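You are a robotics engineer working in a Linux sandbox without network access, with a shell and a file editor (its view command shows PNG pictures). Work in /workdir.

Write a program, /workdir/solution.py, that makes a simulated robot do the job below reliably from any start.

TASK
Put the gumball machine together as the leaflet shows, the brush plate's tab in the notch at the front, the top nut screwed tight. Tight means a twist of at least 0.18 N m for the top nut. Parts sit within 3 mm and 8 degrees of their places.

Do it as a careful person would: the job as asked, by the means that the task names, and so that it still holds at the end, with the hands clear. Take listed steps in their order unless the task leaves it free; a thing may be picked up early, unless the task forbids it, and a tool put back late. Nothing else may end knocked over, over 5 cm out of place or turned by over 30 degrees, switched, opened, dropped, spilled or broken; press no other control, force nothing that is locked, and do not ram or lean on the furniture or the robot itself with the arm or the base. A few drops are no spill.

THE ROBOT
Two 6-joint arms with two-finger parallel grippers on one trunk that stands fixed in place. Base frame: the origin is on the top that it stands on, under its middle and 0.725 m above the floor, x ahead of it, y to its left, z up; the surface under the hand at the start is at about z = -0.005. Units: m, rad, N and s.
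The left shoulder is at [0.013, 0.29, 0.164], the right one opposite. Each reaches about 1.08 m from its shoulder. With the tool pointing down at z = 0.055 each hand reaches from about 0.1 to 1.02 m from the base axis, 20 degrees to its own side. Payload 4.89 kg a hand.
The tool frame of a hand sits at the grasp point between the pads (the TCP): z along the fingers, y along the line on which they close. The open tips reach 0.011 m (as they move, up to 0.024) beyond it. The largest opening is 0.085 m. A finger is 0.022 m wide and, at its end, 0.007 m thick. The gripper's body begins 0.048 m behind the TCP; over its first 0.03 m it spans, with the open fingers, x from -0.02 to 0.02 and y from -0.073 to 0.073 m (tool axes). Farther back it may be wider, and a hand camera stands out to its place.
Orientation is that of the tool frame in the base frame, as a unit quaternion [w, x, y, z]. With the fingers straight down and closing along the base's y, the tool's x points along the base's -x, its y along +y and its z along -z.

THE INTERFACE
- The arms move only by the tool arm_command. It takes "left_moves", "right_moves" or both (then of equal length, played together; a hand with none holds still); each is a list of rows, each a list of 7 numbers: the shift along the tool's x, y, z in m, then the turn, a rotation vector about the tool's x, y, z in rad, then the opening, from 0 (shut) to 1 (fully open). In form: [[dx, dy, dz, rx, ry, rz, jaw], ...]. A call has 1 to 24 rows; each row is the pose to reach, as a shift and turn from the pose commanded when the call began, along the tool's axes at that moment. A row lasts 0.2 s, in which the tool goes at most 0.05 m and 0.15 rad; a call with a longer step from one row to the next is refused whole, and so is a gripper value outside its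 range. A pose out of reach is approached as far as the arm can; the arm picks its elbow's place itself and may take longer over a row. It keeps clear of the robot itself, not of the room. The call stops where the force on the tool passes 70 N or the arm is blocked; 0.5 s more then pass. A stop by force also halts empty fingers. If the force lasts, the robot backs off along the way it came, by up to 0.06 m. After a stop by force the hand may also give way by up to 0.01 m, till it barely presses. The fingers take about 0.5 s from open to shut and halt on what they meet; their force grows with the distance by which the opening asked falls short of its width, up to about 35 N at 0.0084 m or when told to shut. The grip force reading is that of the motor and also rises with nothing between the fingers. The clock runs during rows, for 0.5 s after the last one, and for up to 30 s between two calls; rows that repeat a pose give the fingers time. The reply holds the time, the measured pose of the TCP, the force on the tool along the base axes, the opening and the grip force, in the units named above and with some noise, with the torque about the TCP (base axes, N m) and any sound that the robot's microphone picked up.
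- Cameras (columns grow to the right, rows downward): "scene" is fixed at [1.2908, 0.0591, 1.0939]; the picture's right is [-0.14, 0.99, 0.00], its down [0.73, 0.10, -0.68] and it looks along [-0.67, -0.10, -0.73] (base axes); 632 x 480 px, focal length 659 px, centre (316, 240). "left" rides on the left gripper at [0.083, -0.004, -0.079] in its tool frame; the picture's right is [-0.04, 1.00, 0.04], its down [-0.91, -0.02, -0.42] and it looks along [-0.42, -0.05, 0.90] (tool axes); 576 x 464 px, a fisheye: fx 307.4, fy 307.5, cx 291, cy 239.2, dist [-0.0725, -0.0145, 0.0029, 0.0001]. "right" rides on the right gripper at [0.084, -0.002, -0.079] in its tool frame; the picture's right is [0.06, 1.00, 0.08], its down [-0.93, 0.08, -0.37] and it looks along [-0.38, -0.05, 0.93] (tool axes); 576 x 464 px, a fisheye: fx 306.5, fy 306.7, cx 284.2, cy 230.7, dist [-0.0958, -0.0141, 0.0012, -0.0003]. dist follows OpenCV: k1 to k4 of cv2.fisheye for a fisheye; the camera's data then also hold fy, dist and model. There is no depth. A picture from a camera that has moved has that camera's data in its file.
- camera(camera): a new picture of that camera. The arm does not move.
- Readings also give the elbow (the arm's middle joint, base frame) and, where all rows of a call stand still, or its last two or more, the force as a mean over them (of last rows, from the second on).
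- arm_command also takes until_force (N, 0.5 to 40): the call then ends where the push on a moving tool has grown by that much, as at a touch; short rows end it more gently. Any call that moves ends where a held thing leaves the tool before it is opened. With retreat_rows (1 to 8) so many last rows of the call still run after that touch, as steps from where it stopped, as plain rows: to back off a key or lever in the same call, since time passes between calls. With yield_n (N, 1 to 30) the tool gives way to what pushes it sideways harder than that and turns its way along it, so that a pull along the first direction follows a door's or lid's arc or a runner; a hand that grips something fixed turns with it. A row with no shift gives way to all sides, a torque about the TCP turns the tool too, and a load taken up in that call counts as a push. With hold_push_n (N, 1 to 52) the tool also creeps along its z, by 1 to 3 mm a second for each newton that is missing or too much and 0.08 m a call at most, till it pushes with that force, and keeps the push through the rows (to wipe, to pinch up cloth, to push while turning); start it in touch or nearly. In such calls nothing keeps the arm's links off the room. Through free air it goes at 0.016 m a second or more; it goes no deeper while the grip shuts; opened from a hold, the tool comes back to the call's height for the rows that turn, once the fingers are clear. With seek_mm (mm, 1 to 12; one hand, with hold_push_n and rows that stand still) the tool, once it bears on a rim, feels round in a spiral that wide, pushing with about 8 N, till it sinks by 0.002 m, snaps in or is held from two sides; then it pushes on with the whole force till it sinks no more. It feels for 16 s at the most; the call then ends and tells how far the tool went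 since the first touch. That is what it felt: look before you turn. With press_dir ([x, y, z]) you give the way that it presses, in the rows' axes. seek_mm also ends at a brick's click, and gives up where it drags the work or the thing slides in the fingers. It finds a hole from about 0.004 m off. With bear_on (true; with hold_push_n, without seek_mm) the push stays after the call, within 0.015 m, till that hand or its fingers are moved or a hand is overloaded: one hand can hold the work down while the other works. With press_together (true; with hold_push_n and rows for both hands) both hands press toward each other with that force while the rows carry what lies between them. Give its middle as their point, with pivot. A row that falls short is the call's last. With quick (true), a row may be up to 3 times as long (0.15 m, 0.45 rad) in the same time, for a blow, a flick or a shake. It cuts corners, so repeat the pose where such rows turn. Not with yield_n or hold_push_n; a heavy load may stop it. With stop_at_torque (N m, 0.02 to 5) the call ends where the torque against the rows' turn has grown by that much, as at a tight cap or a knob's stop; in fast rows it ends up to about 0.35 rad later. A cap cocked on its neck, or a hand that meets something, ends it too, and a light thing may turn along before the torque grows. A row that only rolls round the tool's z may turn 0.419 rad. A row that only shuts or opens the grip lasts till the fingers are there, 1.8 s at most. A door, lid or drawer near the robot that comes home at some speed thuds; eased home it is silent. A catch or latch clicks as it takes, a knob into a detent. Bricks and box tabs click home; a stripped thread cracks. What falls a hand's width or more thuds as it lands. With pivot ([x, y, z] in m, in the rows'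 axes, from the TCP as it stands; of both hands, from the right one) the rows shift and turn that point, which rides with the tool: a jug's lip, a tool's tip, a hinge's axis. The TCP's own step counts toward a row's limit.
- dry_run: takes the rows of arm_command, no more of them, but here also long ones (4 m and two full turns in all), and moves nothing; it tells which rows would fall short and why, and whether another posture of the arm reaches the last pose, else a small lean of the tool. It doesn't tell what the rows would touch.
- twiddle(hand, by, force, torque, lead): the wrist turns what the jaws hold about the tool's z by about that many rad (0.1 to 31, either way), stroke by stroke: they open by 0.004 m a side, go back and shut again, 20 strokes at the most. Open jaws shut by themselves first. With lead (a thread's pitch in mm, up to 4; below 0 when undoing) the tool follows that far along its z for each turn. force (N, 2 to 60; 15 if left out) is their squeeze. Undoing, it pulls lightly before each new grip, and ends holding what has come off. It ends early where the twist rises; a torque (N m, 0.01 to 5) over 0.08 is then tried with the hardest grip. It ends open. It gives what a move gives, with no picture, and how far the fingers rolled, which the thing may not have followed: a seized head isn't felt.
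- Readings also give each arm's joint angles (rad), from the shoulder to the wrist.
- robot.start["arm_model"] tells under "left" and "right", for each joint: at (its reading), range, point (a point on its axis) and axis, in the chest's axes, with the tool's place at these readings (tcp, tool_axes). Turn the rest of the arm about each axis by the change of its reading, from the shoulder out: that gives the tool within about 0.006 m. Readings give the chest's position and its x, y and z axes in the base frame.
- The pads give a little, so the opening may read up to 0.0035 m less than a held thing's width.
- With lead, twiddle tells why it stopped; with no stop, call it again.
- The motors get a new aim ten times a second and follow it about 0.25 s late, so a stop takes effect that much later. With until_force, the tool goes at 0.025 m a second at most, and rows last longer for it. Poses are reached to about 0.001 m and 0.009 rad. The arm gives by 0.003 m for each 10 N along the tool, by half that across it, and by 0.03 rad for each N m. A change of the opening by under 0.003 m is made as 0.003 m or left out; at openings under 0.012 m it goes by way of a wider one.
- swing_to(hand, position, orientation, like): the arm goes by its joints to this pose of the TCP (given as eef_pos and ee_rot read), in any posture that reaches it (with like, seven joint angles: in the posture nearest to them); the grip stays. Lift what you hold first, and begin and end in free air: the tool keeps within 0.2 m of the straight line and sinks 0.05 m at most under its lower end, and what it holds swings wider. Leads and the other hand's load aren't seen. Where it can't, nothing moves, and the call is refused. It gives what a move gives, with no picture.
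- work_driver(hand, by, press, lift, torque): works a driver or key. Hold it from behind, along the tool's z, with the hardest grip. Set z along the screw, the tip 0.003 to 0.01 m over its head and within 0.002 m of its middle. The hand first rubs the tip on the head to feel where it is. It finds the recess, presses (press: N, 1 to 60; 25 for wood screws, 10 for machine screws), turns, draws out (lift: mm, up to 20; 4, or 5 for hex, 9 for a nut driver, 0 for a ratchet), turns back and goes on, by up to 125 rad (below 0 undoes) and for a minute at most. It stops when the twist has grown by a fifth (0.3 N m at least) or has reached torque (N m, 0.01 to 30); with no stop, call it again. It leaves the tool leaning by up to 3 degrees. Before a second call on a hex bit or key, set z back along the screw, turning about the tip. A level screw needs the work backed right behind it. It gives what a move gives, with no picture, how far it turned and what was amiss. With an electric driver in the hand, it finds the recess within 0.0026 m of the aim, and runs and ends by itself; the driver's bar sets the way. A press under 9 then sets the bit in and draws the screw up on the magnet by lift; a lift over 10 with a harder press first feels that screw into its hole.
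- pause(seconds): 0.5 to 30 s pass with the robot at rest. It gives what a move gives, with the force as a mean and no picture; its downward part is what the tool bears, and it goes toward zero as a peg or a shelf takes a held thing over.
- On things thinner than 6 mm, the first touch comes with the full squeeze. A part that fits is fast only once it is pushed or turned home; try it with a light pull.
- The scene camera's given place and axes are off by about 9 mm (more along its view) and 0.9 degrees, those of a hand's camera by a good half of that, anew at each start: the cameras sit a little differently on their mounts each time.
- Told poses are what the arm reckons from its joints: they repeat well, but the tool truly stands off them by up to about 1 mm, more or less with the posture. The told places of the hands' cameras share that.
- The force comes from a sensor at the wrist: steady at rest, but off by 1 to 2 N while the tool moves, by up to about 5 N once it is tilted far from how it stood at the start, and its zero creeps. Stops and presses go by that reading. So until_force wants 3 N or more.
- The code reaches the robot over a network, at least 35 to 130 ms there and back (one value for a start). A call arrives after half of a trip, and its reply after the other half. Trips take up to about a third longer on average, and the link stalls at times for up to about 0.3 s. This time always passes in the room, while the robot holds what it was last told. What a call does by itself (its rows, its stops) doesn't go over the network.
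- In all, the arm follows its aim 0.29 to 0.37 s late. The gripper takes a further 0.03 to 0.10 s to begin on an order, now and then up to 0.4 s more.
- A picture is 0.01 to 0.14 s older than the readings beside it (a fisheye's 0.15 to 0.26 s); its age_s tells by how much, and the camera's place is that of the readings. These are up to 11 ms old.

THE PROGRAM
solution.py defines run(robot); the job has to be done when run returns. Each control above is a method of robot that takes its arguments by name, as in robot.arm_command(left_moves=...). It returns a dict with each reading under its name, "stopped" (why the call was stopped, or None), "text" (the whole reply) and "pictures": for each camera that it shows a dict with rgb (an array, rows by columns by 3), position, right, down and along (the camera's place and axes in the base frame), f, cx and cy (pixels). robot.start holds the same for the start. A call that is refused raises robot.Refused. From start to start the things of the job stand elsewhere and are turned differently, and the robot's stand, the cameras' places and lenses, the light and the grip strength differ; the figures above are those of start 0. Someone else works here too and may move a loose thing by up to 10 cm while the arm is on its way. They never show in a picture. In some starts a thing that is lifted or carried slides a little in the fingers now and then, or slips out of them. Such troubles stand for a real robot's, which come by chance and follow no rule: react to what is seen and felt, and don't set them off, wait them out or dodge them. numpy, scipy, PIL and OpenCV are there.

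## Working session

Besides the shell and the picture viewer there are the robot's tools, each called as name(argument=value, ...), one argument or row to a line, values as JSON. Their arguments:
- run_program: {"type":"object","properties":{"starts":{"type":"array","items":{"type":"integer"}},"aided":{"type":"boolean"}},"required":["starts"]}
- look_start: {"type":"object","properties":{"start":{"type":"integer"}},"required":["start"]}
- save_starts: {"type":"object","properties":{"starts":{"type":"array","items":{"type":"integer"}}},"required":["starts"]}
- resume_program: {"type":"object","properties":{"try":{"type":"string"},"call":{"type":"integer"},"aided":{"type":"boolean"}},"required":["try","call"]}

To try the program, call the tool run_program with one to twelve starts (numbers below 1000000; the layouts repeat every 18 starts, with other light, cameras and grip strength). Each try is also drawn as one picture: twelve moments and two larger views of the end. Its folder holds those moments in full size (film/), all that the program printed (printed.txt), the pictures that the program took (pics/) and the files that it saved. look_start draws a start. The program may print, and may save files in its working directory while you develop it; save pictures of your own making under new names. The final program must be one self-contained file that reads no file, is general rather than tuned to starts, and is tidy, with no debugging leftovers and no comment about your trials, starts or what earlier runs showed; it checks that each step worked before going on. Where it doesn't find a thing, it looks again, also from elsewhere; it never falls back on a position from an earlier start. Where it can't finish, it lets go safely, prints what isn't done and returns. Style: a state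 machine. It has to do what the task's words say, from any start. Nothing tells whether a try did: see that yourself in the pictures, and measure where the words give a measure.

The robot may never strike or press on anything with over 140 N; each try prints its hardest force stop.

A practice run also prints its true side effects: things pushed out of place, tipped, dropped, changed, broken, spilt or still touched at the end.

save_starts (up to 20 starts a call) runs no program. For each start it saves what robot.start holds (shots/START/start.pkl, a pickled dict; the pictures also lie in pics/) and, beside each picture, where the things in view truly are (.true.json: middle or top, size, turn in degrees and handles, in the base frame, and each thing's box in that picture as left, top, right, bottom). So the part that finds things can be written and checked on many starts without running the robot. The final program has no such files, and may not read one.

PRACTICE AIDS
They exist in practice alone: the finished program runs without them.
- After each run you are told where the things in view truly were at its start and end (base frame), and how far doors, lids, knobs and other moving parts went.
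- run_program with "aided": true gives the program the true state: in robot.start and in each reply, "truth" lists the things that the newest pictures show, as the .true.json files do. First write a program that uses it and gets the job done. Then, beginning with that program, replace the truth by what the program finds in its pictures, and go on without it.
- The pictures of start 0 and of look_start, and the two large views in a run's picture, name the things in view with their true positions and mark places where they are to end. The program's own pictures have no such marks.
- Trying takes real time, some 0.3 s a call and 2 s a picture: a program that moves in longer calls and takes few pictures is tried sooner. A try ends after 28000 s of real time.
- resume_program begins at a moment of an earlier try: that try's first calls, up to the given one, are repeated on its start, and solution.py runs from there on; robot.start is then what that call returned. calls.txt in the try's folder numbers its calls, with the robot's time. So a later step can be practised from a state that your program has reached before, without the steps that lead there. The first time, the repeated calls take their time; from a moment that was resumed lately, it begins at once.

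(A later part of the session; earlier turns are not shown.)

```bash
cd /workdir && sed -n 1,330p src/i_job.py
```

```text
# ---------------------------------------------------------------------------------------------
# The job
# ---------------------------------------------------------------------------------------------

class State(Enum):
    SURVEY = auto()     # find the base, the parts and the leaflets
    CHOOSE = auto()     # choose a hand and a grip for the next part
    SIGHT = auto()      # see just where the machine stands
    APPROACH = auto()   # go over the part and look at it again
    GRASP = auto()
    STAND_UP = auto()   # turn a part upright that had fallen over
    PINCH = auto()      # lift a part that lies upside down or hangs askew
    TOPPLE = auto()     # let it sink onto the table, right side up
    SET_DOWN = auto()   # put it on the table, to take it anew
    CARRY = auto()      # bring it over the rod
    AIM = auto()        # look at the part in the hand, and line it up with the rod
    LOWER = auto()      # feel the way down to its seat
    RELEASE = auto()
    PRESS = auto()      # push the gasket home
    SCREW = auto()      # start the nut on its thread
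    TIGHTEN = auto()
    INSPECT = auto()    # see that the part sits in its place
    NEXT = auto()       # go on to the next part
    RETRY = auto()      # lift the part off the machine, to aim anew
    RECOVER = auto()    # get the hand free after a step that failed
    SEEK = auto()       # find a part that was lost
    FINISH = auto()
    DONE = auto()


TOUCH = 4               # N; a touch that the force sensor tells from its noise
MOST_SETBACKS = 10      # for each part
MOST_ATTEMPTS = 20      # to take a part
THREAD_PITCH = 1.0      # mm
TORQUES = (0.28, 0.28, 0.28, 0.28, 0.25, 0.22, 0.22, 0.2, 0.19, 0.19)   # N m; weak fingers slip at the higher ones


def twist_reached(stopped, asked):
    """The torque that a twiddle came to, by why it stopped."""
    told = re.search(r"at about ([0-9.]+) N m", stopped)
    return float(told[1]) if told else asked * ("torque asked" in stopped)


class Job:
    """Each state is the method of that name; it returns the next state, or raises Trouble."""

    def __init__(self, robot):
        self.bench = Bench(robot)
        self.state, self.attempts, self.setbacks = State.SURVEY, 0, 0
        self.grip, self.failed = None, []   # the grip in use; those that came to nothing on this part
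        self.spot = None                    # where the part is to be set down; None: it goes on the machine
        self.way_back = None                # the spot and the yaw at which it was taken off the table
        self.topple_at = None               # the stance in which a pinched part touches the table
        self.sightings = []                 # views of the part from the hand's way down to it
        self.lost_at = None
        self.felt_seat = False              # whether the hand has felt the part reach its seat
        self.fit_error = np.eye(4)          # of a free fit to the part in the hand

    def run(self):
        while self.state is not State.DONE:
            self.state = self.act()

    def act(self):
        try:
            return getattr(self, self.state.name.lower())()
        except (Trouble, ArithmeticError, LookupError, ValueError, cv2.error) as trouble:
            print(f"{self.state.name}: {trouble}")
            self.setbacks += 3 if self.state is State.SEEK else 1
            if self.setbacks > MOST_SETBACKS + 2 or self.grip is None:
                return State.FINISH
            self.failed.append(self.grip)
            return State.RETRY if self.state in (State.LOWER, State.SCREW) and self.setbacks % 2 else State.RECOVER

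    @property
    def step(self):
        return STEPS[len(self.bench.built)]

    @property
    def part(self):
        return self.step.part

    @property
    def hand(self):
        return self.grip.hand

    @property
    def base(self):
        return self.bench.things[BASE]

    def look(self):
        return self.bench.look(self.hand, close=True)

    def metres(self, size):
        return size * self.bench.scale * MM

    def height(self):
        """Where the held part's foot is on the machine."""
        return (self.hand.carried().position[2] - self.base.position[2]) / self.metres(1)

    def over_part(self, height):
        grip, middle = self.grip, self.bench.things[self.part].middle
        foot = middle + self.metres(grip.step.part.middle_height) * tool_axes(grip.pick_yaw, grip.tip)[:, 2]
        return grip.stance(foot + height * grip.way_out, grip.pick_yaw, self.bench.scale, grip.tip)

    def holding_at(self, height):
        """The tool's pose that holds the part upright over its goal, with its foot at this height."""
        goal, held = self.base.pose if self.spot is None else self.spot, self.hand.load.pose
        tool = frame(axes=tool_axes(self.grip.place_yaw, self.grip.lean))
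        tool = turned(tool, tilt_of(tool @ held) * unit(np.cross((tool @ held)[:3, 2], UP)), np.zeros(3))
        if self.part.period:
            likenesses = 360 / self.part.period
            tool = turned(tool, wrap(likenesses * (yaw_of(goal) - yaw_of(tool @ held))) / likenesses * UP, np.zeros(3))
        return shifted(tool, goal[:3, 3] + self.metres(height) * UP - (tool @ held)[:3, 3])

    def rise(self, **options):
        """Go straight up: off the table, or off the machine till all is over its rod; whether it was stopped."""
        hand = self.hand
        lowest = hand.carried().position if hand.load else apply(hand.pose(), (-PAD_HALF_WIDTH, 0, PAD_TIP))
        at_machine = length((lowest - self.base.position)[:2]) < 0.08
        way = self.bench.table + (self.metres(OVER_ROD) if at_machine else LOW if hand.load else 0.15) - lowest[2]
        return way > 0.002 and hand.move(shifted(hand.pose(), way * UP), rest=1, **options)

    def go_over_rod(self):
        above = self.grip.stance(self.base.point(OVER_ROD + 15), self.grip.place_yaw, self.bench.scale)
        self.bench.make_way(self.hand, [above])
        self.bench.travel(self.hand, above)

    # The part in the hand

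    def free_fit(self, thing, view, pinch):
        """The held part, fitted with all the freedom that it has between the pads."""
        ahead, across, along = self.hand.pose()[:3, :3].T
        turns = [0.05 * across, 0.02 * np.cross(across, UP), 0.1 * bool(self.part.period) * UP]
        freedom = may_move([0.005 * (self.part is not NUT) * ahead, 0.0001 * across, 0.005 * along], turns)
        for reach in (0.005, 0):
            thing = thing.fitted([view], freedom, reach, pinch)
        return thing

    def grip_point(self):
        """The point at which the pads hold the part."""
        aside = self.grip.side * self.metres(self.step.aside) * self.hand.pose()[:3, 1]
        return self.hand.carried().point(self.step.low + 5) + aside

    def best_turned(self, thing, view):
        spins = np.arange(-21, 22, 3) * DEG if self.part.period else [0]
        guesses = [replace(thing, pose=thing.pose @ upright((0, 0, 0), spin)) for spin in spins]
        return guesses[np.argmax([guess.evidence(view) for guess in guesses] - 0.3 * np.abs(spins))]

    def check_hold(self):
        """See whether the part has slid in the fingers; the view that was taken for it."""
        hand, view, pinch = self.hand, self.look(), self.grip_point()
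        was, across = hand.carried(), hand.pose()[:3, 1]
        guesses = [replace(was, pose=shifted(turned(was.pose, sag * DEG * across, pinch), -slide * UP))
                   for slide in (0, 0.005, 0.011) for sag in (0, -8, 8)]
        slid = max((self.free_fit(self.best_turned(guess, view), view, pinch) for guess in guesses),
                   key=lambda thing: thing.agreement - 0.5 * tilt_of(inverse(was.pose) @ thing.pose))
        # One view tells the depth poorly, and the tilt of a flat part too: these change only on clear evidence.
        turns = [0.01 * bool(self.part.period) * UP]
        if self.part in (SLEEVE, GLOBE):
            turns = [0.01 * across, 0.01 * np.cross(across, UP)]
        freedom = may_move([0.0003 * across, 0.001 * (UP if self.part is NUT else np.cross(across, UP))], turns)
        thing, rolled = (guess.fitted([view], freedom, 0.001, pinch) for guess in (was, self.best_turned(was, view)))
        if rolled.evidence(view) > thing.evidence(view) + 0.06:
            thing = rolled
        least = {GLOBE: 0.2, NUT: 0.3}.get(self.part, 0.35)
        if slid.agreement > max(least + 0.1, thing.agreement + 0.2):
            thing = replace(slid, pose=slid.pose @ self.fit_error).fitted([view], freedom, 0.001, pinch)
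        elif thing.agreement < least:
            raise Trouble(f"the {self.part.name} does not show in the fingers")
        hand.load = replace(thing, pose=inverse(hand.pose()) @ thing.pose)
        return view

    # From the table to the machine

    def survey(self):
        self.bench.survey()
        return State.CHOOSE

    def choose(self):
        self.attempts += 1
        if self.attempts > MOST_ATTEMPTS:
            return State.FINISH
        if self.bench.things[self.part].part in PINCHES:
            return State.PINCH
        plan = plan_righting if self.bench.things[self.part].part.tip else plan_carry
        self.grip, self.spot = plan(self.bench, self.step, self.failed)
        self.bench.handled.add(self.part)
        self.felt_seat = False
        return State.SIGHT if self.spot is None else State.APPROACH

    def approach(self):
        bench, hand, part = self.bench, self.hand, self.part
        goal = self.base.point(OVER_ROD) if self.spot is None else self.spot[:3, 3]
        bench.make_way(hand, [self.over_part(HOVER), self.over_part(0),
                              self.grip.stance(goal, self.grip.place_yaw, bench.scale)])
        hand.opening, self.sightings = MAX_OPENING, []
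        if bench.on_machine(bench.things[part].position):
            bench.travel(hand, self.over_part((self.base.point(OVER_ROD) - bench.things[part].position)[2]))
            return State.GRASP
        for height in (HOVER, 0.035):
            bench.travel(hand, self.over_part(height), [part])
            view, was = self.look(), bench.things[part]
            thing = was.fitted([view], on_the_level(was.part), 0.007)
            vague = was.part in (LYING_GLOBE, LYING_NUT, LEANING_NUT)   # one view can't better what two have told
            if thing.agreement < (0.3 if vague else 0.45) or length(thing.middle - was.middle) > 0.008:
                print(f"the {part.name} is not where it was")
                bench.track_down(part, [view], np.append(was.middle[:2], bench.table))
                return State.CHOOSE
            if vague:
                break
            bench.things[part] = thing
            self.sightings.append(view)
            if bench.space(hand, [part]).clearance(self.over_part(0.035)) < 0.003:
                break
        return State.GRASP

    def take(self, stance, skew):
        """Bring the fingers round the part and shut them; held askew, it may be wider by skew."""
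        hand, part, width = self.hand, self.part, self.metres(self.grip.step.width)
        hand.grip(width + skew + self.grip.step.spare * MM)
        goal = hand.arm.pose(stance)
        hand.move(shifted(goal, 0.025 * self.grip.way_out))
        if hand.feel(goal[:3, 3] - hand.pose()[:3, 3], TOUCH):
            if length((hand.pose() - goal)[:3, 3]) > 0.003:
                raise Trouble(f"the fingers met something on their way to the {part.name}")
            hand.move(shifted(hand.pose(), 0.002 * self.grip.way_out))
        if not -0.0035 < hand.grip(0) - width < skew + 0.003 or hand.shut():
            raise Trouble(f"the fingers did not close on the {part.name}")
        thing = self.bench.things.pop(part)
        hand.load = replace(thing, pose=inverse(hand.pose()) @ thing.pose)

    def grasp(self):
        bench, hand, part, thing = self.bench, self.hand, self.part, self.bench.things[self.part]
        self.take(self.over_part(0), 0.006 * bool(self.grip.step.part.tip))
        if thing.part.tip:
            return State.STAND_UP
        view = self.look()
        if part is NUT and self.sightings:      # too small for one view to tell its depth; heights count from its foot
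            thing = thing.fitted([*self.sightings, view], on_the_level(part, 0.002), 0.004)
            bench.table = self.base.pose[2, 3] = thing.position[2]
        if part is GLOBE:                       # the pads tilt it as they shut
            thing = self.free_fit(thing, view, self.grip_point())
        else:
            thing = thing.fitted([view], on_the_level(part, growth=0.02 * (part is GASKET)), 0.005)
        hand.load = replace(thing, pose=inverse(hand.pose()) @ thing.pose)
        self.fit_error = inverse(self.free_fit(thing, view, self.grip_point()).pose) @ thing.pose
        if not bench.on_machine(thing.position):
            self.way_back = thing.pose, self.grip.pick_yaw
        hand.move(shifted(hand.pose(), 0.015 * UP), 0.04)
        self.rise()
        taken = hand.carried()
        self.check_hold()
        if length(hand.carried().middle - taken.middle) > 0.005:
            raise Trouble(f"the {part.name} has slid in the fingers")
        return State.CARRY if self.spot is None else State.SET_DOWN

    def stand_up(self):
        hand, grip = self.hand, self.grip
        turn, middle = -grip.tip * hand.pose()[:3, 1], hand.carried().middle
        grip.tip, self.way_back = 0.0, (self.spot, grip.place_yaw)
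        foot = middle - self.metres(grip.step.part.middle_height) * UP
        hand.load = Thing(grip.step.part, inverse(turned(hand.pose(), turn, middle)) @ frame(foot), self.bench.scale)
        hand.move(shifted(hand.pose(), (self.bench.table + LOW - foot[2]) * UP), 0.05)
        poses = [turned(hand.pose(), share * turn, hand.carried().middle) for share in np.linspace(0, 1, 24)]
        if turn.any() and self.bench.space(hand).clearance([*map(hand.arm.stance_of, poses)]).min() > 0.003:
            hand.play(poses)
        return State.SET_DOWN

    def let_go(self):
        self.hand.load = None
        self.hand.move(shifted(self.hand.pose(), 0.0005 * UP))
        self.hand.grip(self.metres(self.grip.step.width) + 0.75 * self.grip.step.spare * MM)

    def pinch(self):
        self.grip, picks, self.topple_at = plan_pinch(self.bench, self.bench.things[self.part], self.failed)
        self.bench.make_way(self.hand, [picks[-1], picks[0], self.topple_at])
        self.hand.grip(0.02)
        self.bench.travel(self.hand, picks[-1], [self.part])
        self.take(picks[0], 0.001)
        self.rise()
        return State.TOPPLE

    def topple(self):
        hand = self.hand
        self.bench.travel(hand, raised(self.topple_at, 0.05))
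        hand.feel(-0.08 * UP, TOUCH)
        self.lost_at = np.append(hand.carried().middle[:2], self.bench.table)
        self.let_go()
        if self.grip.step.slant:
            hand.feel(-BACK_OFF * unit(hand.pose()[:3, 2] + 0.2 * UP), 8)
        self.rise()
        hand.grip(MAX_OPENING)
        return State.SEEK

    def set_down(self):
        self.bench.carry(self.hand, self.holding_at(LOW / self.metres(1)), 0)
        with contextlib.suppress(Trouble):
            self.check_hold()
        self.hand.move(self.holding_at(30), rest=1)
        if not self.hand.feel(-self.metres(55) * UP, TOUCH):
            raise Trouble(f"the {self.part.name} met no table")
        thing = self.hand.carried()
        self.lost_at = np.append(thing.position[:2], self.bench.table)
        self.bench.things[self.part] = replace(thing, pose=upright(self.lost_at, yaw_of(thing.pose)))
        self.let_go()
        self.rise()
        return State.SEEK if self.setbacks else State.CHOOSE

    def carry(self):
        self.bench.carry(self.hand, self.holding_at(OVER_ROD), self.metres(BASE.radius + self.part.radius + 30))
        return State.AIM

    # Onto the machine

    def seated(self, step):
        """A step's part as it is to sit on the machine."""
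        looks = replace(GASKET, column=(COLLAR_RADIUS, COLLAR_TOP - step.seat)) if step.part is GASKET else step.part
        return Thing(looks, shifted(self.base.pose, self.metres(step.seat) * UP), self.bench.scale)

    def past_load(self, view):
        return view.without(self.hand.carried().solids()) if self.hand.load else view

    def look_past(self, view, guide):
        """Two views of the guide past the held part, with the hand turned as it is for this view."""
        bench, hand, above = self.bench, self.hand, self.hand.pose()
        shifts = np.concatenate([reach * heading(all_round(18)) for reach in (0.03, 0.06, 0.09, 0.12)])
        stances = np.array([hand.arm.stance_of(shifted(above, shift)) for shift in shifts])
        room = bench.space(hand).clearance(np.linspace(hand.stance(), stances, 6))
```

```bash
cd /workdir && sed -n 330,600p src/i_job.py
```

```text
        room = bench.space(hand).clearance(np.linspace(hand.stance(), stances, 6))
        view = self.past_load(view)
        sight = [replace(guide, pose=shifted(guide.pose, -shift)).outline(view)[3] for shift in shifts]
        sight = np.where(room.min(0) > min(0.015, room[0, 0] - 0.001), sight, 0)
        worth = np.outer(sight, sight) * np.clip(length(shifts - shifts[:, None]), 0.01, 0.15)
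        views = []
        for chosen in np.unravel_index(np.argmax(worth), worth.shape) if worth.any() else ():
            hand.follow([hand.stance(), stances[chosen]])
            views.append(self.past_load(self.look()))
        return views

    def guide(self):
        """What shows best where the machine stands."""
        return self.seated(STEPS[PARTS.index(LID)]) if LID in self.bench.built else self.base

    def follow_machine(self, views, reach=0.006):
        """Take the machine's place from these views; whether they allow that it is there."""
        guide = self.guide()
        seen = guide.fitted(views, on_the_level(guide.part, 0.001), reach)
        if seen.agreement < 0.4:
            return not seen.seen
        self.base.pose = seen.pose @ inverse(guide.pose) @ self.base.pose
        self.base.pose[2, 3] = self.bench.table
        return True

    def sight(self):
        """The hand is turned as it will be with the part, so that its camera errs alike on part and machine."""
        if not self.hand.load:
            self.go_over_rod()
        if not self.follow_machine(self.look_past(self.look(), self.guide())):
            raise Trouble("the machine is not where it was")
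        return State.AIM if self.hand.load else State.APPROACH

    def aim(self):
        guide = self.guide()
        guide = guide.fitted([self.past_load(self.check_hold())], on_the_level(guide.part), 0)
        if guide.seen and guide.agreement < 0.4:
            raise Trouble("the machine is not where it was")
        self.rise()
        self.hand.move(self.holding_at(OVER_ROD), rest=1)
        self.check_hold()
        return State.LOWER

    def taps(self):
        """Poses just above the place where the part has met something, from which it may go past that."""
        pose, axis = shifted(self.hand.pose(), 0.002 * UP), self.hand.carried().position
        pitch = 0.0005 if self.part is WHEEL else 0.0008
        around = [shifted(pose, pitch * ring * out) for ring in (1, 2, 3) for out in heading(all_round(5 * ring))]
        if self.part is PLATE and self.height() < COLLAR_TOP + 1:       # its tab has missed the notch
            return [turned(pose, turn * DEG * UP, axis) for turn in (0, 2, -2, 4, -4)] + around * (self.setbacks > 2)
        return [pose] + around

    def lower(self):
        hand, step = self.hand, self.step
        while self.height() > step.entry + 9:
            if hand.move(self.holding_at(max(self.height() - 100, step.entry + 6)), 0.025, until_force=6):
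                raise Trouble(f"the {self.part.name} met something above its guide")
        self.check_hold()
        line = self.holding_at(step.entry + 4)
        hand.move(line, rest=1)
        deepest, last_touch, taps, tried = np.inf, np.inf, [], 0
        for _ in range(90):
            stroke = self.metres(np.clip(self.height() - step.stop + 6, 6, 45))
            touched = hand.feel((line - hand.pose())[:3, 3] * (1, 1, 0) - stroke * UP, step.push)
            height = self.height()
            if height < step.seat - 4.5:
                raise Trouble(f"the {self.part.name} met nothing at its seat")
            if not touched:
                continue
            went_on = height < deepest - 2
            if height < step.stop + (5 if self.part is NUT and went_on and taps else 2.3):
                self.felt_seat = height < last_touch - 2.5
                return State.SCREW if self.part is NUT else State.RELEASE
            if went_on:
                deepest, taps, tried = height, self.taps(), 0
            if tried >= 5 and height < step.stop + step.slack:
                return State.RELEASE
            if tried == len(taps):
                break
            line, last_touch, tried = taps[tried], height, tried + 1
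            hand.move(line, rest=1)
        raise Trouble(f"the {self.part.name} does not go down to its seat")

    def release(self):
        self.let_go()
        self.rise()
        return State.PRESS if self.part is GASKET else State.INSPECT

    def press(self):
        """Walk the gasket down the collar with the shut fingers, on two opposite sides by turns, till it is flat."""
        hand, stances = plan_press(self.bench)
        self.grip.hand, poses, tops = hand, [hand.arm.pose(stance) for stance in stances], [OVER_COLLAR, 98]
        hand.grip(0)
        self.bench.make_way(hand, [raised(stances[0], 0.16), *stances[::5]])
        self.bench.travel(hand, raised(stances[0], 0.16))
        hand.move(poses[0], rest=1)
        for force in np.minimum(np.arange(14, 50, 3), 32).tolist():
            hand.feel(self.metres(tops[-1] - force / 1.7 - OVER_COLLAR) * UP, force)
            tops.append(OVER_COLLAR + (hand.pose()[2, 3] - poses[0][2, 3]) / self.metres(1))
            hand.move(poses[0])
            self.felt_seat = max(tops[-6:]) + np.ptp(tops[-6:]) / 2 < self.step.seat + 13
            if self.felt_seat:
                break
            hand.play(poses + poses[-1:])
            poses.reverse()
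        self.rise()
        return State.INSPECT

    def screw(self):
        hand, axis, stroke = self.hand, self.hand.carried().position, 2.5
        for angle in (max(stroke - 2.9 - hand.stance()[TURN], 0.3), -stroke):
            hand.play([turned(hand.pose(), share * angle * UP, axis) for share in np.linspace(0.05, 1, 20)],
                      hold_push_n=4)
        before = self.height()
        hand.feel(0.006 * UP, 7)
        if self.height() > before + 1.5:
            raise Trouble("the top nut did not catch its thread")
        self.let_go()
        return State.TIGHTEN

    def tighten(self):
        hand, rolled, tight = self.hand, 0.0, 0
        if length((hand.pose()[:3, 3] - self.base.position)[:2]) > 0.005 or abs(hand.stance()[LEAN]) > 0.1:
            self.go_over_rod()
        for torque in TORQUES:
            foot = max(self.step.stop - THREAD_PITCH * rolled / (2 * np.pi), self.step.seat)
            yaw = azimuth(hand.pose()[:3, 1]) - np.pi / 2
            hand.move(frame(self.base.point(foot + 7) + PAD_TIP * UP, tool_axes(yaw, 0)))
            reply = self.bench.link.call("twiddle", hand=hand.side, by=15, torque=torque, lead=THREAD_PITCH)
            hand.opening = float(hand.read("width"))
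            rolled += reply["fingers rolled"]
            tight = tight + 1 if twist_reached(reply["stopped"] or "", torque) >= min(torque, 0.22) else 0
            if tight == 2:
                hand.move(shifted(hand.pose(), 0.04 * UP))
                return State.INSPECT
        raise Trouble("the top nut does not come tight")

    def find_on_machine(self, views):
        """The part as it lies on its seat, or has stuck above that."""
        seated, step = self.seated(self.step), self.step
        heights = np.arange(0, {GASKET: 25, GLOBE: 18}.get(self.part, 12), 3.5)
        yaws = {WHEEL: range(0, 120, 6), PLATE: range(-20, 21, 5)}.get(self.part, [0])
        guesses = [replace(seated, pose=seated.pose @ upright(self.metres(height) * UP, yaw * DEG))
                   for height in heights for yaw in yaws]
        turns = 0.05 * np.diag([self.part not in (GLOBE, NUT)] * 2 + [bool(self.part.period)])
        freedom = may_move(0.005 * np.eye(3), turns)
        fits = [thing.fitted(views, freedom, 0.01 if step.aside else 0.003).fitted(views, freedom, 0)
                for thing in (seated, likeliest(guesses, views, 0.002))]
        return max(fits, key=lambda thing: thing.agreement)

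    def sits(self, thing):
        """Whether a part was seen to be in its place, with no side of it standing proud."""
        seated, likenesses = self.seated(self.step), 360 / (self.part.period or 1)
        offset, error = thing.middle - seated.middle, inverse(seated.pose) @ thing.pose
        proud = offset[2] + self.metres(self.part.radius) * tilt_of(error)
        limit = (min(self.step.proud, np.inf if self.felt_seat else 5.5) + 0.3 * self.setbacks) * MM
        return (thing.agreement > 0.35 and length(offset[:2]) < 0.006 and proud < limit
                and abs(wrap(likenesses * yaw_of(error))) < likenesses * 7 * DEG)

    def inspect(self):
        self.hand.grip(MAX_OPENING)
        views = [self.look()]
        views += self.look_past(views[0], self.seated(self.step))
        self.follow_machine([view.without(self.seated(self.step).solids()) for view in views])
        if not self.sits(self.find_on_machine(views)):
            raise Trouble(f"the {self.part.name} does not show in its place")
        return State.NEXT

    def next(self):
        self.bench.things.pop(self.part, None)
        self.bench.built.append(self.part)
        self.attempts, self.setbacks, self.failed = 0, 0, []
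        return State.CHOOSE if len(self.bench.built) < len(STEPS) else State.FINISH

    # When a step has failed

    def put_down(self):
        """Lower the load onto whatever is under it."""
        with contextlib.suppress(Trouble):
            self.hand.feel((self.bench.table - 0.005 - self.hand.carried().position[2]) * UP, TOUCH)

    def bare_spot(self):
        """A spot with room to set the load down, and the hand's yaw there."""
        thing, turns = self.hand.carried(), wrap(all_round(24))
        yaws = azimuth(self.hand.pose()[:3, 1]) - np.pi / 2 + turns
        places = [*itertools.islice(self.bench.free_spots(self.part, thing), self.setbacks % 4, 60, 4)]
        worth = np.minimum([room_at(self.bench, self.grip, place, yaws)[0] for place in places], 0.04)
        place, turn = np.unravel_index(np.argmax(worth - 0.004 * np.abs(turns)), worth.shape)
        return upright(places[place], yaw_of(thing.pose) + turns[turn]), yaws[turn]

    def retry(self):
        if not self.hand.load or self.hand.shut() or self.rise(until_force=10):
            return State.RECOVER
        return State.SIGHT

    def recover(self):
        hand = self.hand
        if hand.load and hand.load.part in PINCHES:
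            self.put_down()
        if hand.load and not hand.shut() and not self.rise(until_force=10):
            self.spot, yaw = self.way_back or self.bare_spot()
            self.grip, self.way_back = replace(self.grip, place_yaw=yaw), None
            return State.SET_DOWN
        last_seen = hand.carried() if hand.load else self.bench.things.get(self.part, self.base)
        self.lost_at = np.append(last_seen.middle[:2], self.bench.table)
        if hand.opening < MAX_OPENING:
            self.let_go()
            with contextlib.suppress(Trouble):
                hand.move(shifted(hand.pose(), 0.03 * self.grip.way_out))
                self.rise()
            hand.grip(MAX_OPENING)
        return State.SEEK

    def seek(self):
        if self.setbacks > MOST_SETBACKS:
            return State.FINISH
        bench, part = self.bench, self.part
        views = bench.look_twice(self.base.point(self.step.seat + part.middle_height), 0.29)
        if not self.follow_machine(views, 0.012) and self.find_on_machine(views).agreement < 0.45:
            views = bench.measure_base()
        if not bench.find(part, views) and length(self.lost_at - self.base.position) < 0.2:
            thing = self.find_on_machine(views)
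            if thing.agreement > 0.45:
                offset = apply(inverse(self.base.sized), thing.position) / MM
                if part in (GASKET, NUT) and length(offset[:2]) < 4 and offset[2] < self.step.stop + 1.5:
                    bench.things.pop(part, None)
                    return State.PRESS if part is GASKET else State.TIGHTEN
                bench.things[part] = thing
                return State.NEXT if self.sits(thing) else State.CHOOSE
            if part is GASKET and (thing := hanging_gasket(views, self.base.position, bench.scale)).agreement > 0.3:
                bench.things[part] = thing
                return State.CHOOSE
        bench.track_down(part, views, self.lost_at)
        return State.CHOOSE

    def finish(self):
        for hand in self.bench.hands:
            with contextlib.suppress(Trouble):
                if hand.load:
                    self.put_down()
                    self.let_go()
                    self.rise()
                self.bench.draw_in(hand)
        missing = [part.name for part in PARTS if part not in self.bench.built]
        print("not fitted: " + ", ".join(missing) if missing else "the gumball machine is put together")
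        return State.DONE


def run(robot):
    Job(robot).run()
```

```bash
cd /workdir && cat src/b_plan.py; cat dev/t_760.py; cat dev/ed.py; cat dev/pics.py
```

```text
# ---------------------------------------------------------------------------------------------
# Arm kinematics and path planning
#
# A "stance" is (swing, reach, height, turn, lean): the azimuth of the arm's plane, the place of
# the wrist in that plane, the azimuth (from that plane) toward which the hand's back leans, and
# that lean. With a positive lean the hand's camera comes to stand over the finger tips.
# ---------------------------------------------------------------------------------------------

UPPER_ARM, FOREARM, WRIST_SIDE, WRIST_OUT, WRIST_TO_TCP = 0.425, 0.392, 0.134, 0.1, 0.242
SWING, REACH, HEIGHT, TURN, LEAN = range(5)
STANCE_METRES = np.array([0.6, 1.0, 1.0, 0.22, 0.26])
MAX_OPENING = 0.085
PAD_HALF_WIDTH, PAD_TIP = 0.011, 0.0235

# Balls that cover an arm: share of the upper arm, of the forearm, offset sideways and along
# the second wrist axis, radius.
ARM_BALLS = np.array(
    [(0, 0, side, 0, 0.083 if 0.08 < side < 0.15 else 0.063) for side in (0.0, 0.05, 0.1, 0.138, 0.158)]
    + [(along, 0, 0.138, 0, 0.043 if 0.3 < along < 0.75 else 0.055) for along in np.linspace(0.1, 0.9, 16)]
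    + [(1, 0, side, 0, 0.068) for side in (0.155, 0.11, 0.06, 0.02)]
    + [(1, along, 0.007, 0, 0.046 if along > 0.2 else 0.058) for along in np.linspace(0.14, 0.88, 8)]
    + [(1, 0.95, -0.028, 0, 0.048)] + [(1, 1, side, 0, 0.05) for side in (-0.022, 0.03, 0.08)]
    + [(1, 1, WRIST_SIDE - 0.02, -0.035, 0.048)] + [(1, 1, WRIST_SIDE, out, 0.05) for out in (-0.028, 0.015, 0.055)])
SHOULDER_BALLS, UPPER_BALLS, FOREARM_BALLS = 5, 21, 30

# Balls (x, y, z, radius) that cover the mast between the arms.
MAST_BALLS = np.array(
    [(0, 0, 0.03, 0.06), (0.04, 0, 0.08, 0.04), (-0.05, 0, 0.09, 0.04), (-0.09, 0, 0.09, 0.04)]
    + [(-0.01 - 0.165 * up, 0, 0.09 + 0.69 * up, 0.023) for up in np.linspace(0, 1, 28)]
    + [(-0.13, y, 0.85, 0.07) for y in (-0.05, 0.05)])


def tool_axes(yaw, lean):
    """Tool axes (columns) of a hand whose back leans toward the azimuth yaw."""
    yaw, lean = np.broadcast_arrays(yaw, lean)
    back, cos, sin = heading(yaw), np.cos(lean)[..., None], np.sin(lean)[..., None]
    return np.stack([sin * UP - cos * back, heading(yaw + np.pi / 2), -sin * back - cos * UP], -1)


def raised(stances, rise):
    return stances + rise * np.eye(5)[HEIGHT]


def pad_tip(opening):
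    """How far the finger tips reach beyond the TCP; they swing on links of 57 mm."""
    return PAD_TIP - 0.057 + np.sqrt(0.057 ** 2 - (opening / 2 - 0.0052) ** 2)


def finger_solids(opening):
    """Corners (tool frame) of convex bodies that cover what a hand's camera sees of the hand."""
    half, tip = opening / 2, pad_tip(opening) + 0.0005
    pad = 0.0115, [(half, tip), (half + 0.008, tip), (half + 0.014, tip - 0.005),
                   (half + 0.014, tip - 0.04), (half, tip - 0.04)]
    inner_link = 0.02, [(half + 0.003, tip - 0.038), (half + 0.016, tip - 0.038), (0.025, -0.065), (0.003, -0.06)]
    outer_link = 0.012, [(half + 0.01, tip - 0.041), (half + 0.032, tip - 0.044), (0.064 + half / 4, -0.066),
                         (0.02, -0.08)]
    palm = 0.016, [(0, -0.047), (0.03, -0.047), (0.06, -0.08), (0, -0.08)]
    return [np.array([(x, side * y, z) for x in (-depth, depth) for y, z in corners])
            for depth, corners in (pad, inner_link, outer_link, palm) for side in (1, -1)]


def hand_balls(opening, camera):
    """Balls (x, y, z, radius) in the tool frame that cover a hand; the pads come last."""
    half = opening / 2
    balls = [(0, 0, z, 0.05) for z in (-0.262, -0.23, -0.195, -0.16)]
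    balls += [(0, 0, -0.122, 0.045), (0, 0, -0.072, 0.03), (-0.044, 0, -0.098, 0.028),
              (camera[0], camera[1], camera[2] - 0.022, 0.026)]
    for y, z, radius in ((0.05, -0.08, 0.026), (0.05, -0.055, 0.026), (half + 0.018, -0.03, 0.023),
                         (half + 0.006, -0.008, 0.015), (half + 0.005, 0.011, 0.016)):
        balls += [(0, y, z, radius), (0, -y, z, radius)]
    return np.array(balls)


class Kinematics:
    """One arm; the left one is the mirror image of the right one."""

    def __init__(self, side, start):
        model = start["arm_model"][side]
        self.mirror = 1 if side == "right" else -1
        self.shoulder = np.add(model["point"][0], start["chest position"])
        self.limits = np.delete(model["range"], 2, 0) + [0.07, -0.07]

    def stance(self, tcp, yaw, lean, backward=False):
        """Stances that put the TCP at these places; all arguments broadcast."""
        wrist = tcp - WRIST_TO_TCP * tool_axes(yaw, lean)[..., 2]
        out = (wrist - self.shoulder)[..., :2]
        reach = np.sqrt(np.maximum(length(out) ** 2 - WRIST_SIDE ** 2, 0)) * (-1 if backward else 1)
        swing = wrap(azimuth(out) - self.mirror * np.arctan2(WRIST_SIDE, reach))
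        return np.stack(np.broadcast_arrays(swing, reach, wrist[..., 2], wrap(yaw - swing), lean), -1)

    def stance_of(self, pose, backward=False):
        lean = np.arctan2(pose[2, 0], -pose[2, 2])
        return self.stance(pose[:3, 3], azimuth(pose[:3, 1]) - np.pi / 2, lean, backward)

    def tool(self, stances):
        """TCP and tool axes."""
        swing, reach, height, turn, lean = np.moveaxis(stances, -1, 0)
        axes = tool_axes(swing + turn, lean)
        wrist = (self.shoulder * [1, 1, 0] + reach[..., None] * heading(swing) + height[..., None] * UP
                 + self.mirror * WRIST_SIDE * heading(swing + np.pi / 2))
        return wrist + WRIST_TO_TCP * axes[..., 2], axes

    def pose(self, stance):
        return frame(*self.tool(stance))

    def joints(self, stances):
        """Joint angles of stances (N x 5), and their ease: how far within the arm's range they lie."""
        swing, reach, height, turn, lean = stances.T
        axes = tool_axes(self.mirror * turn, lean)
        pitch = np.arctan2(-axes[:, 0, 2], -axes[:, 2, 2])
        outward = np.stack([np.cos(pitch), 0 * pitch, -np.sin(pitch)], -1)
        ahead = reach - WRIST_OUT * outward[:, 0]
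        above = height - WRIST_OUT * outward[:, 2] - self.shoulder[2]
        bend = (ahead ** 2 + above ** 2 - UPPER_ARM ** 2 - FOREARM ** 2) / (2 * UPPER_ARM * FOREARM)
        elbow = np.arccos(np.clip(bend, -1, 1))
        lift = np.arctan2(ahead, above) - np.arctan2(FOREARM * np.sin(elbow),
                                                     UPPER_ARM + FOREARM * np.cos(elbow))
        roll = np.arctan2(np.sum(outward * axes[..., 1], -1), -np.sum(outward * axes[..., 0], -1))
        joints = np.stack([self.mirror * swing, lift, elbow, lift + elbow - pitch,
                           np.arccos(axes[:, 1, 2]), roll], -1)
        inside = np.min(np.minimum(joints - self.limits[:, 0], self.limits[:, 1] - joints), -1)
        return joints, np.min([inside, elbow - 0.3, np.abs(reach) - 0.06, 2.47 - joints[:, 4]], 0)

    def balls(self, stances, in_tool):
        """Centres (N x B x 3) and radii of the balls that cover the arm and ride on its tool."""
        joints, _ = self.joints(stances)
        ahead = heading(stances[:, SWING])

        def in_plane(angle):
            return np.sin(angle)[:, None] * ahead + np.cos(angle)[:, None] * UP

        forearm = joints[:, 1] + joints[:, 2]
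        links = np.stack([UPPER_ARM * in_plane(joints[:, 1]), FOREARM * in_plane(forearm),
                          self.mirror * heading(stances[:, SWING] + np.pi / 2),
                          in_plane(forearm - joints[:, 3] + np.pi / 2)], 1)
        tcp, axes = self.tool(stances)
        centres = np.concatenate([self.shoulder + ARM_BALLS[:, :4] @ links,
                                  tcp[:, None] + in_tool[:, :3] @ axes.transpose(0, 2, 1)], 1)
        return centres, np.concatenate([ARM_BALLS[:, 4], in_tool[:, 3]])


def ball_gaps(centres, others, radii):
    """Distance of each centre (N x B x 3) from the nearest of other balls (M x 3 or N x M x 3)."""
    squares = (np.sum(centres ** 2, -1)[..., None] + np.sum(others ** 2, -1)[..., None, :]
               - 2 * centres @ np.swapaxes(others, -1, -2))
    return np.min(np.sqrt(np.maximum(squares, 0)) - radii, -1)


class Space:
    """The free room of one arm, with paths through it.

    posts are upright cylinders (x, y, radius, top, whether the gripper is meant to come close);
    solids are convex, each given by its planes (outward normal, offset); balls cover the rest of
    the robot; load covers what the hand holds; swing is where the arm stands now.
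    """

    CLUTTER_HEIGHT = 0.045

    def __init__(self, arm, swing, hand, load, table, posts, solids, balls):
        self.arm, self.table, self.solids = arm, table, solids
        self.in_tool = np.concatenate([hand, load])
        self.posts = posts
        self.balls = np.concatenate([balls, MAST_BALLS])
        self.load_from = len(ARM_BALLS) + len(hand)
        self.random = np.random.default_rng(0)
        self.swings = [self.last_swing(swing, sense) for sense in (-1, 1)]

    def last_swing(self, swing, sense):
        """How far the arm can swing before its shoulder meets something."""
        stances = np.outer(swing + sense * all_round(120), np.eye(5)[SWING]) + (0, 0.4, 0.6, 0, 0)
        gaps = self.gaps(stances)[:, :SHOULDER_BALLS].min(1)
        return stances[np.append(np.flatnonzero(gaps < min(0.004, gaps[0] - 0.001)), -1)[0], SWING]

    def clearance(self, stances):
        """The least of the arm's ease and its gaps to anything else."""
        shape, stances = np.shape(stances)[:-1], np.reshape(stances, (-1, 5))
        result = np.where(np.searchsorted(self.swings, stances[:, SWING]) == 1, self.arm.joints(stances)[1], -1)
        reached = np.flatnonzero(result > -0.1)
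        for first in range(0, len(reached), 200):
            batch = reached[first:first + 200]
            result[batch] = np.minimum(result[batch], self.gaps(stances[batch]).min(1))
        return result.reshape(shape)

    def gaps(self, stances):
        centres, radii = self.arm.balls(stances, self.in_tool)
        gaps = ball_gaps(centres, self.balls[:, :3], self.balls[:, 3])

        def limit(balls, distance):
            gaps[:, balls] = np.minimum(gaps[:, balls], distance)

        for x, y, radius, top, close in self.posts:
            balls = slice(len(ARM_BALLS) + 4 if close else None)
            aside, above = length(centres[:, balls, :2] - (x, y)) - radius, centres[:, balls, 2] - top
            limit(balls, np.hypot(np.maximum(aside, 0), np.maximum(above, 0)))
        for planes in self.solids:
            limit(slice(None), np.max(centres @ planes[:, :3].T - planes[:, 3], -1))
        links, hand = slice(SHOULDER_BALLS, len(ARM_BALLS)), slice(len(ARM_BALLS), self.load_from - 4)
        limit(links, centres[:, links, 2] - self.table - self.CLUTTER_HEIGHT)
        limit(hand, centres[:, hand, 2] - self.table + 0.04)
        limit(slice(self.load_from, None), centres[:, self.load_from:, 2] - self.table)
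        wrist, gripper = slice(FOREARM_BALLS, None), slice(len(ARM_BALLS) + 4, None)
        foot = self.arm.shoulder - np.outer([0.06, 0.13], UP)
        limit(wrist, ball_gaps(centres[:, wrist], foot, np.array([0.075, 0.1])))
        limit(wrist, ball_gaps(centres[:, wrist], centres[:, :UPPER_BALLS], radii[:UPPER_BALLS]))
        forearm = slice(UPPER_BALLS, FOREARM_BALLS + 3)
        limit(gripper, ball_gaps(centres[:, gripper], centres[:, forearm], radii[forearm]))
        gaps -= radii
        gaps[:, :SHOULDER_BALLS + 2] *= 4       # the shoulder moves on a fixed circle: it needs less room
        return gaps

    @staticmethod
    def line(start, goal, step=0.012):
        count = int(length((goal - start) * STANCE_METRES) / step) + 2
        return np.linspace(start, goal, count)

    def checker(self, start, goal, berth):
        """A test of stances on a way between two ends, near which the berth may be narrower."""
        ends = np.array([start, goal])
        room = self.clearance(ends)

        def passable(stances):
            apart = length((stances[:, None] - ends) * STANCE_METRES)
            needed = np.where(apart < 0.05, room, np.maximum(room, 0) + 0.25 * (apart - 0.05)).min(1) - 0.003
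            return (np.all(np.abs(np.diff(stances, axis=0)) < 1)
                    and np.all((self.clearance(stances) >= np.minimum(berth, needed)) | (apart[:, 0] < 0.02)))
        return passable

    def path(self, start, goal):
        """Stances from start to goal with as wide a berth as can be had, or None."""
        if self.clearance(goal) < -0.05 or self.gaps(goal[None]).min() < 0:
            return None

        def free(first, second):
            return passable(self.line(first, second))

        for berth, search in ((0.04, self.arch), (0.025, self.arch), (0.025, self.tree),
                              (0.012, self.arch), (0.012, self.tree), (0.002, self.tree)):
            passable = self.checker(start, goal, berth)
            path = search(start, goal, free)
            if path:
                return self.shortened(path, free)
        *lead, outside = self.way_out(start)
        rest = lead and self.path(outside, goal)
        return lead + rest if rest else None

    def way_out(self, start):
        """Small steps to more room from a stance in which the arm is hemmed in; only the start if there are none."""
        path, steps = [start], 0.02 * np.concatenate([np.zeros((1, 5)), np.eye(5), -np.eye(5)]) / STANCE_METRES
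        while len(path) < 30:
            if self.clearance(path[-1]) > 0.02:
                return path
            path.append(max(path[-1] + steps, key=self.clearance))
        return [start]

    @staticmethod
    def arch(start, goal, free):
        """Up, across and down, as low as will do; a hand that leans less turns more freely."""
        for lean, rise in itertools.product((90 * DEG, 49 * DEG), (0.0, 0.05, 0.1, 0.16, 0.22)):
            first, last = start.copy(), goal.copy()
            first[HEIGHT] = last[HEIGHT] = max(start[HEIGHT], goal[HEIGHT]) + rise
            first[LEAN], last[LEAN] = min(start[LEAN], lean), min(goal[LEAN], lean)
            if free(first, last) and free(start, first) and free(last, goal):
                return [start, first, last, goal]
        return None

    def tree(self, start, goal, free):
        """Two random trees, grown from both ends till they meet."""
        low, high = np.minimum(start, goal), np.maximum(start, goal)
        low = np.minimum(low, [low[SWING] - 0.7, 0.15, 0.3, -2.9, 35 * DEG])
        high = np.maximum(high, [high[SWING] + 0.7, 0.75, 0.72, 2.9, 0])
        trees = [[[start]], [[goal]]]
        for attempt in range(500):
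            target = self.random.uniform(low, high)
            tips = {}
            for which in (attempt % 2, 1 - attempt % 2):
                branches = trees[which]
                apart = length((np.array([branch[-1] for branch in branches]) - target) * STANCE_METRES)
                branch = branches[np.argmin(apart)]
                for stance in self.line(branch[-1], target, 0.08)[1:]:
                    if not free(branch[-1], stance):
                        break
                    branch = branch + [stance]
                    branches.append(branch)
                tips[which], target = branch, branch[-1]
            if np.allclose(tips[0][-1], tips[1][-1]):
                return tips[0] + tips[1][-2::-1]
        return None

    @staticmethod
    def shortened(path, free):
        kept, here = [path[0]], 0
        while here < len(path) - 1:
            here = next(there for there in range(len(path) - 1, here, -1)
                        if there == here + 1 or free(path[here], path[there]))
            kept.append(path[here])
        return kept

exec(open('/workdir/dev/pics.py').read())
j=state('089_start760',218);b=j.bench;step=STEPS[2]
t=b.things[SLEEVE];source = upright((*t.middle[:2], b.table), azimuth(t.pose[:3, 2]))
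lift = replace(step, part=t.part, low=1.5)
for hand in b.hands:
  for hold in TABLE_HOLDS+((-15,-8),(-30,-5),(-45,0)):
    g=Grip(hand,lift,hold,0)
    room,st=room_at(b,g,source[:3,3],yaw_of(source)+all_round(48));a=awkwardness(t.part,all_round(48))
    k=np.argmax(room-a*1e-6);sp=b.space(hand,[t.part],other=False);sp.in_tool=hand.shape(lift.width*MM+.014)
    gp=sp.gaps(st[:,k])
    print(hand.side,hold,'best room %.0f'%(room[k]*1e3),'any %.0f'%(room.max()*1e3),'yaw',k*7.5,'ease',hand.arm.joints(st[:,k])[1].round(2),'ball',gp.argmin(1)-len(ARM_BALLS),gp.min(1).round(3))
def edit(f,*pairs):
    s=open('/workdir/src/'+f).read()
    for a,b in pairs:
        assert s.count(a)==1,(f,a,s.count(a))
        s=s.replace(a,b)
    open('/workdir/src/'+f,'w').write(s)
def between(f,a,b,new):
    s=open('/workdir/src/'+f).read();i=s.index(a);j=s.index(b,i) if b else len(s)
    open('/workdir/src/'+f,'w').write(s[:i]+new+s[j:])
exec(open('/workdir/dev/off.py').read())
exec(open('/workdir/dev/wrap.py').read())
def pic(run,i): return undump(glob.glob(f'/workdir/runs/{run}*/pic{i:03d}.pkl')[0])
def held(p): return replace(p['held'],pose=p['tool']@p['held'].pose)
def show(run,I,cols=3,scale=.8): mont([pic(run,i)['view'].rgb for i in I],cols,scale=scale)
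if len(sys.argv)>2 and sys.argv[0].endswith('pics.py'):
    if os.path.exists('/tmp/v.png'): os.remove('/tmp/v.png')
    show(sys.argv[1],[int(a) for a in sys.argv[2:]])
def state(run,c):
    j=undump(glob.glob(f'/workdir/runs/{run}*/state{c}.pkl')[0])[0]
    for f in glob.glob(f'/workdir/runs/{run}*/overview.pkl')[:bool(c)]: j.bench.overview=undump(f)
    return j
def sideview(p,h=(60,110),r=70,res=.2,g=5,c=None):
    v=p['view'];b=p['things'][BASE];s=p['scale'];c=b.position if c is None else c;a=azimuth(v.eye-c)
    return plane(dict(rgb=v.rgb),c,s*heading(a+np.pi/2),s*UP,(-r,r),h,res,.8,g,v.pixels)
def job_after_survey(run):
    j=state(run,0);b=j.bench;P=[];i=0
    while True:
        try: p=pic(run,i)
        except IndexError: return None
        if p['state']!='SURVEY': break
        P.append(p);i+=1
    f=glob.glob(f'/workdir/runs/{run}*')[0]+'/survey.pkl'
    if os.path.exists(f): L,b.leaflets=undump(f)
    else:
        L={}
        for h in b.hands:
            own=[q['view'] for q in P[:10] if q['side']==h.side];L[h.side]=own[0].lens
            for v in own: v.lens=own[0].lens
            calibrate_aim(own);calibrate_place(own,h.mount,h.read('width'));calibrate_colour(own)
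        for q in P[10:]+[p]: L[q['side']]=q['view'].lens
    for q in P: q['view'].lens=L[q['side']];q['view'].clear=q['view'].unblocked()
    b.overview=[q['view'] for q in P];b.things,b.scale,b.table=p['things'],p['scale'],p['table'];b.link.readings=P[-1]['readings'];b.handled=set()
    if not os.path.exists(f): b.leaflets=[replace(l,table=b.table) for l in find_leaflets(b.overview[:10],FEET)];dump((L,b.leaflets),f)
    return j
RUNS18=["042_start126",'037_start37','042_start128','037_start39','041_start58','042_start131','037_start42']+['041_start%d'%i for i in (79,80,81,82)]+['042_start137']+['041_start%d'%i for i in range(84,90)]
FEET=np.array([(.06,.42,.03),(.06,-.42,.03)])
```

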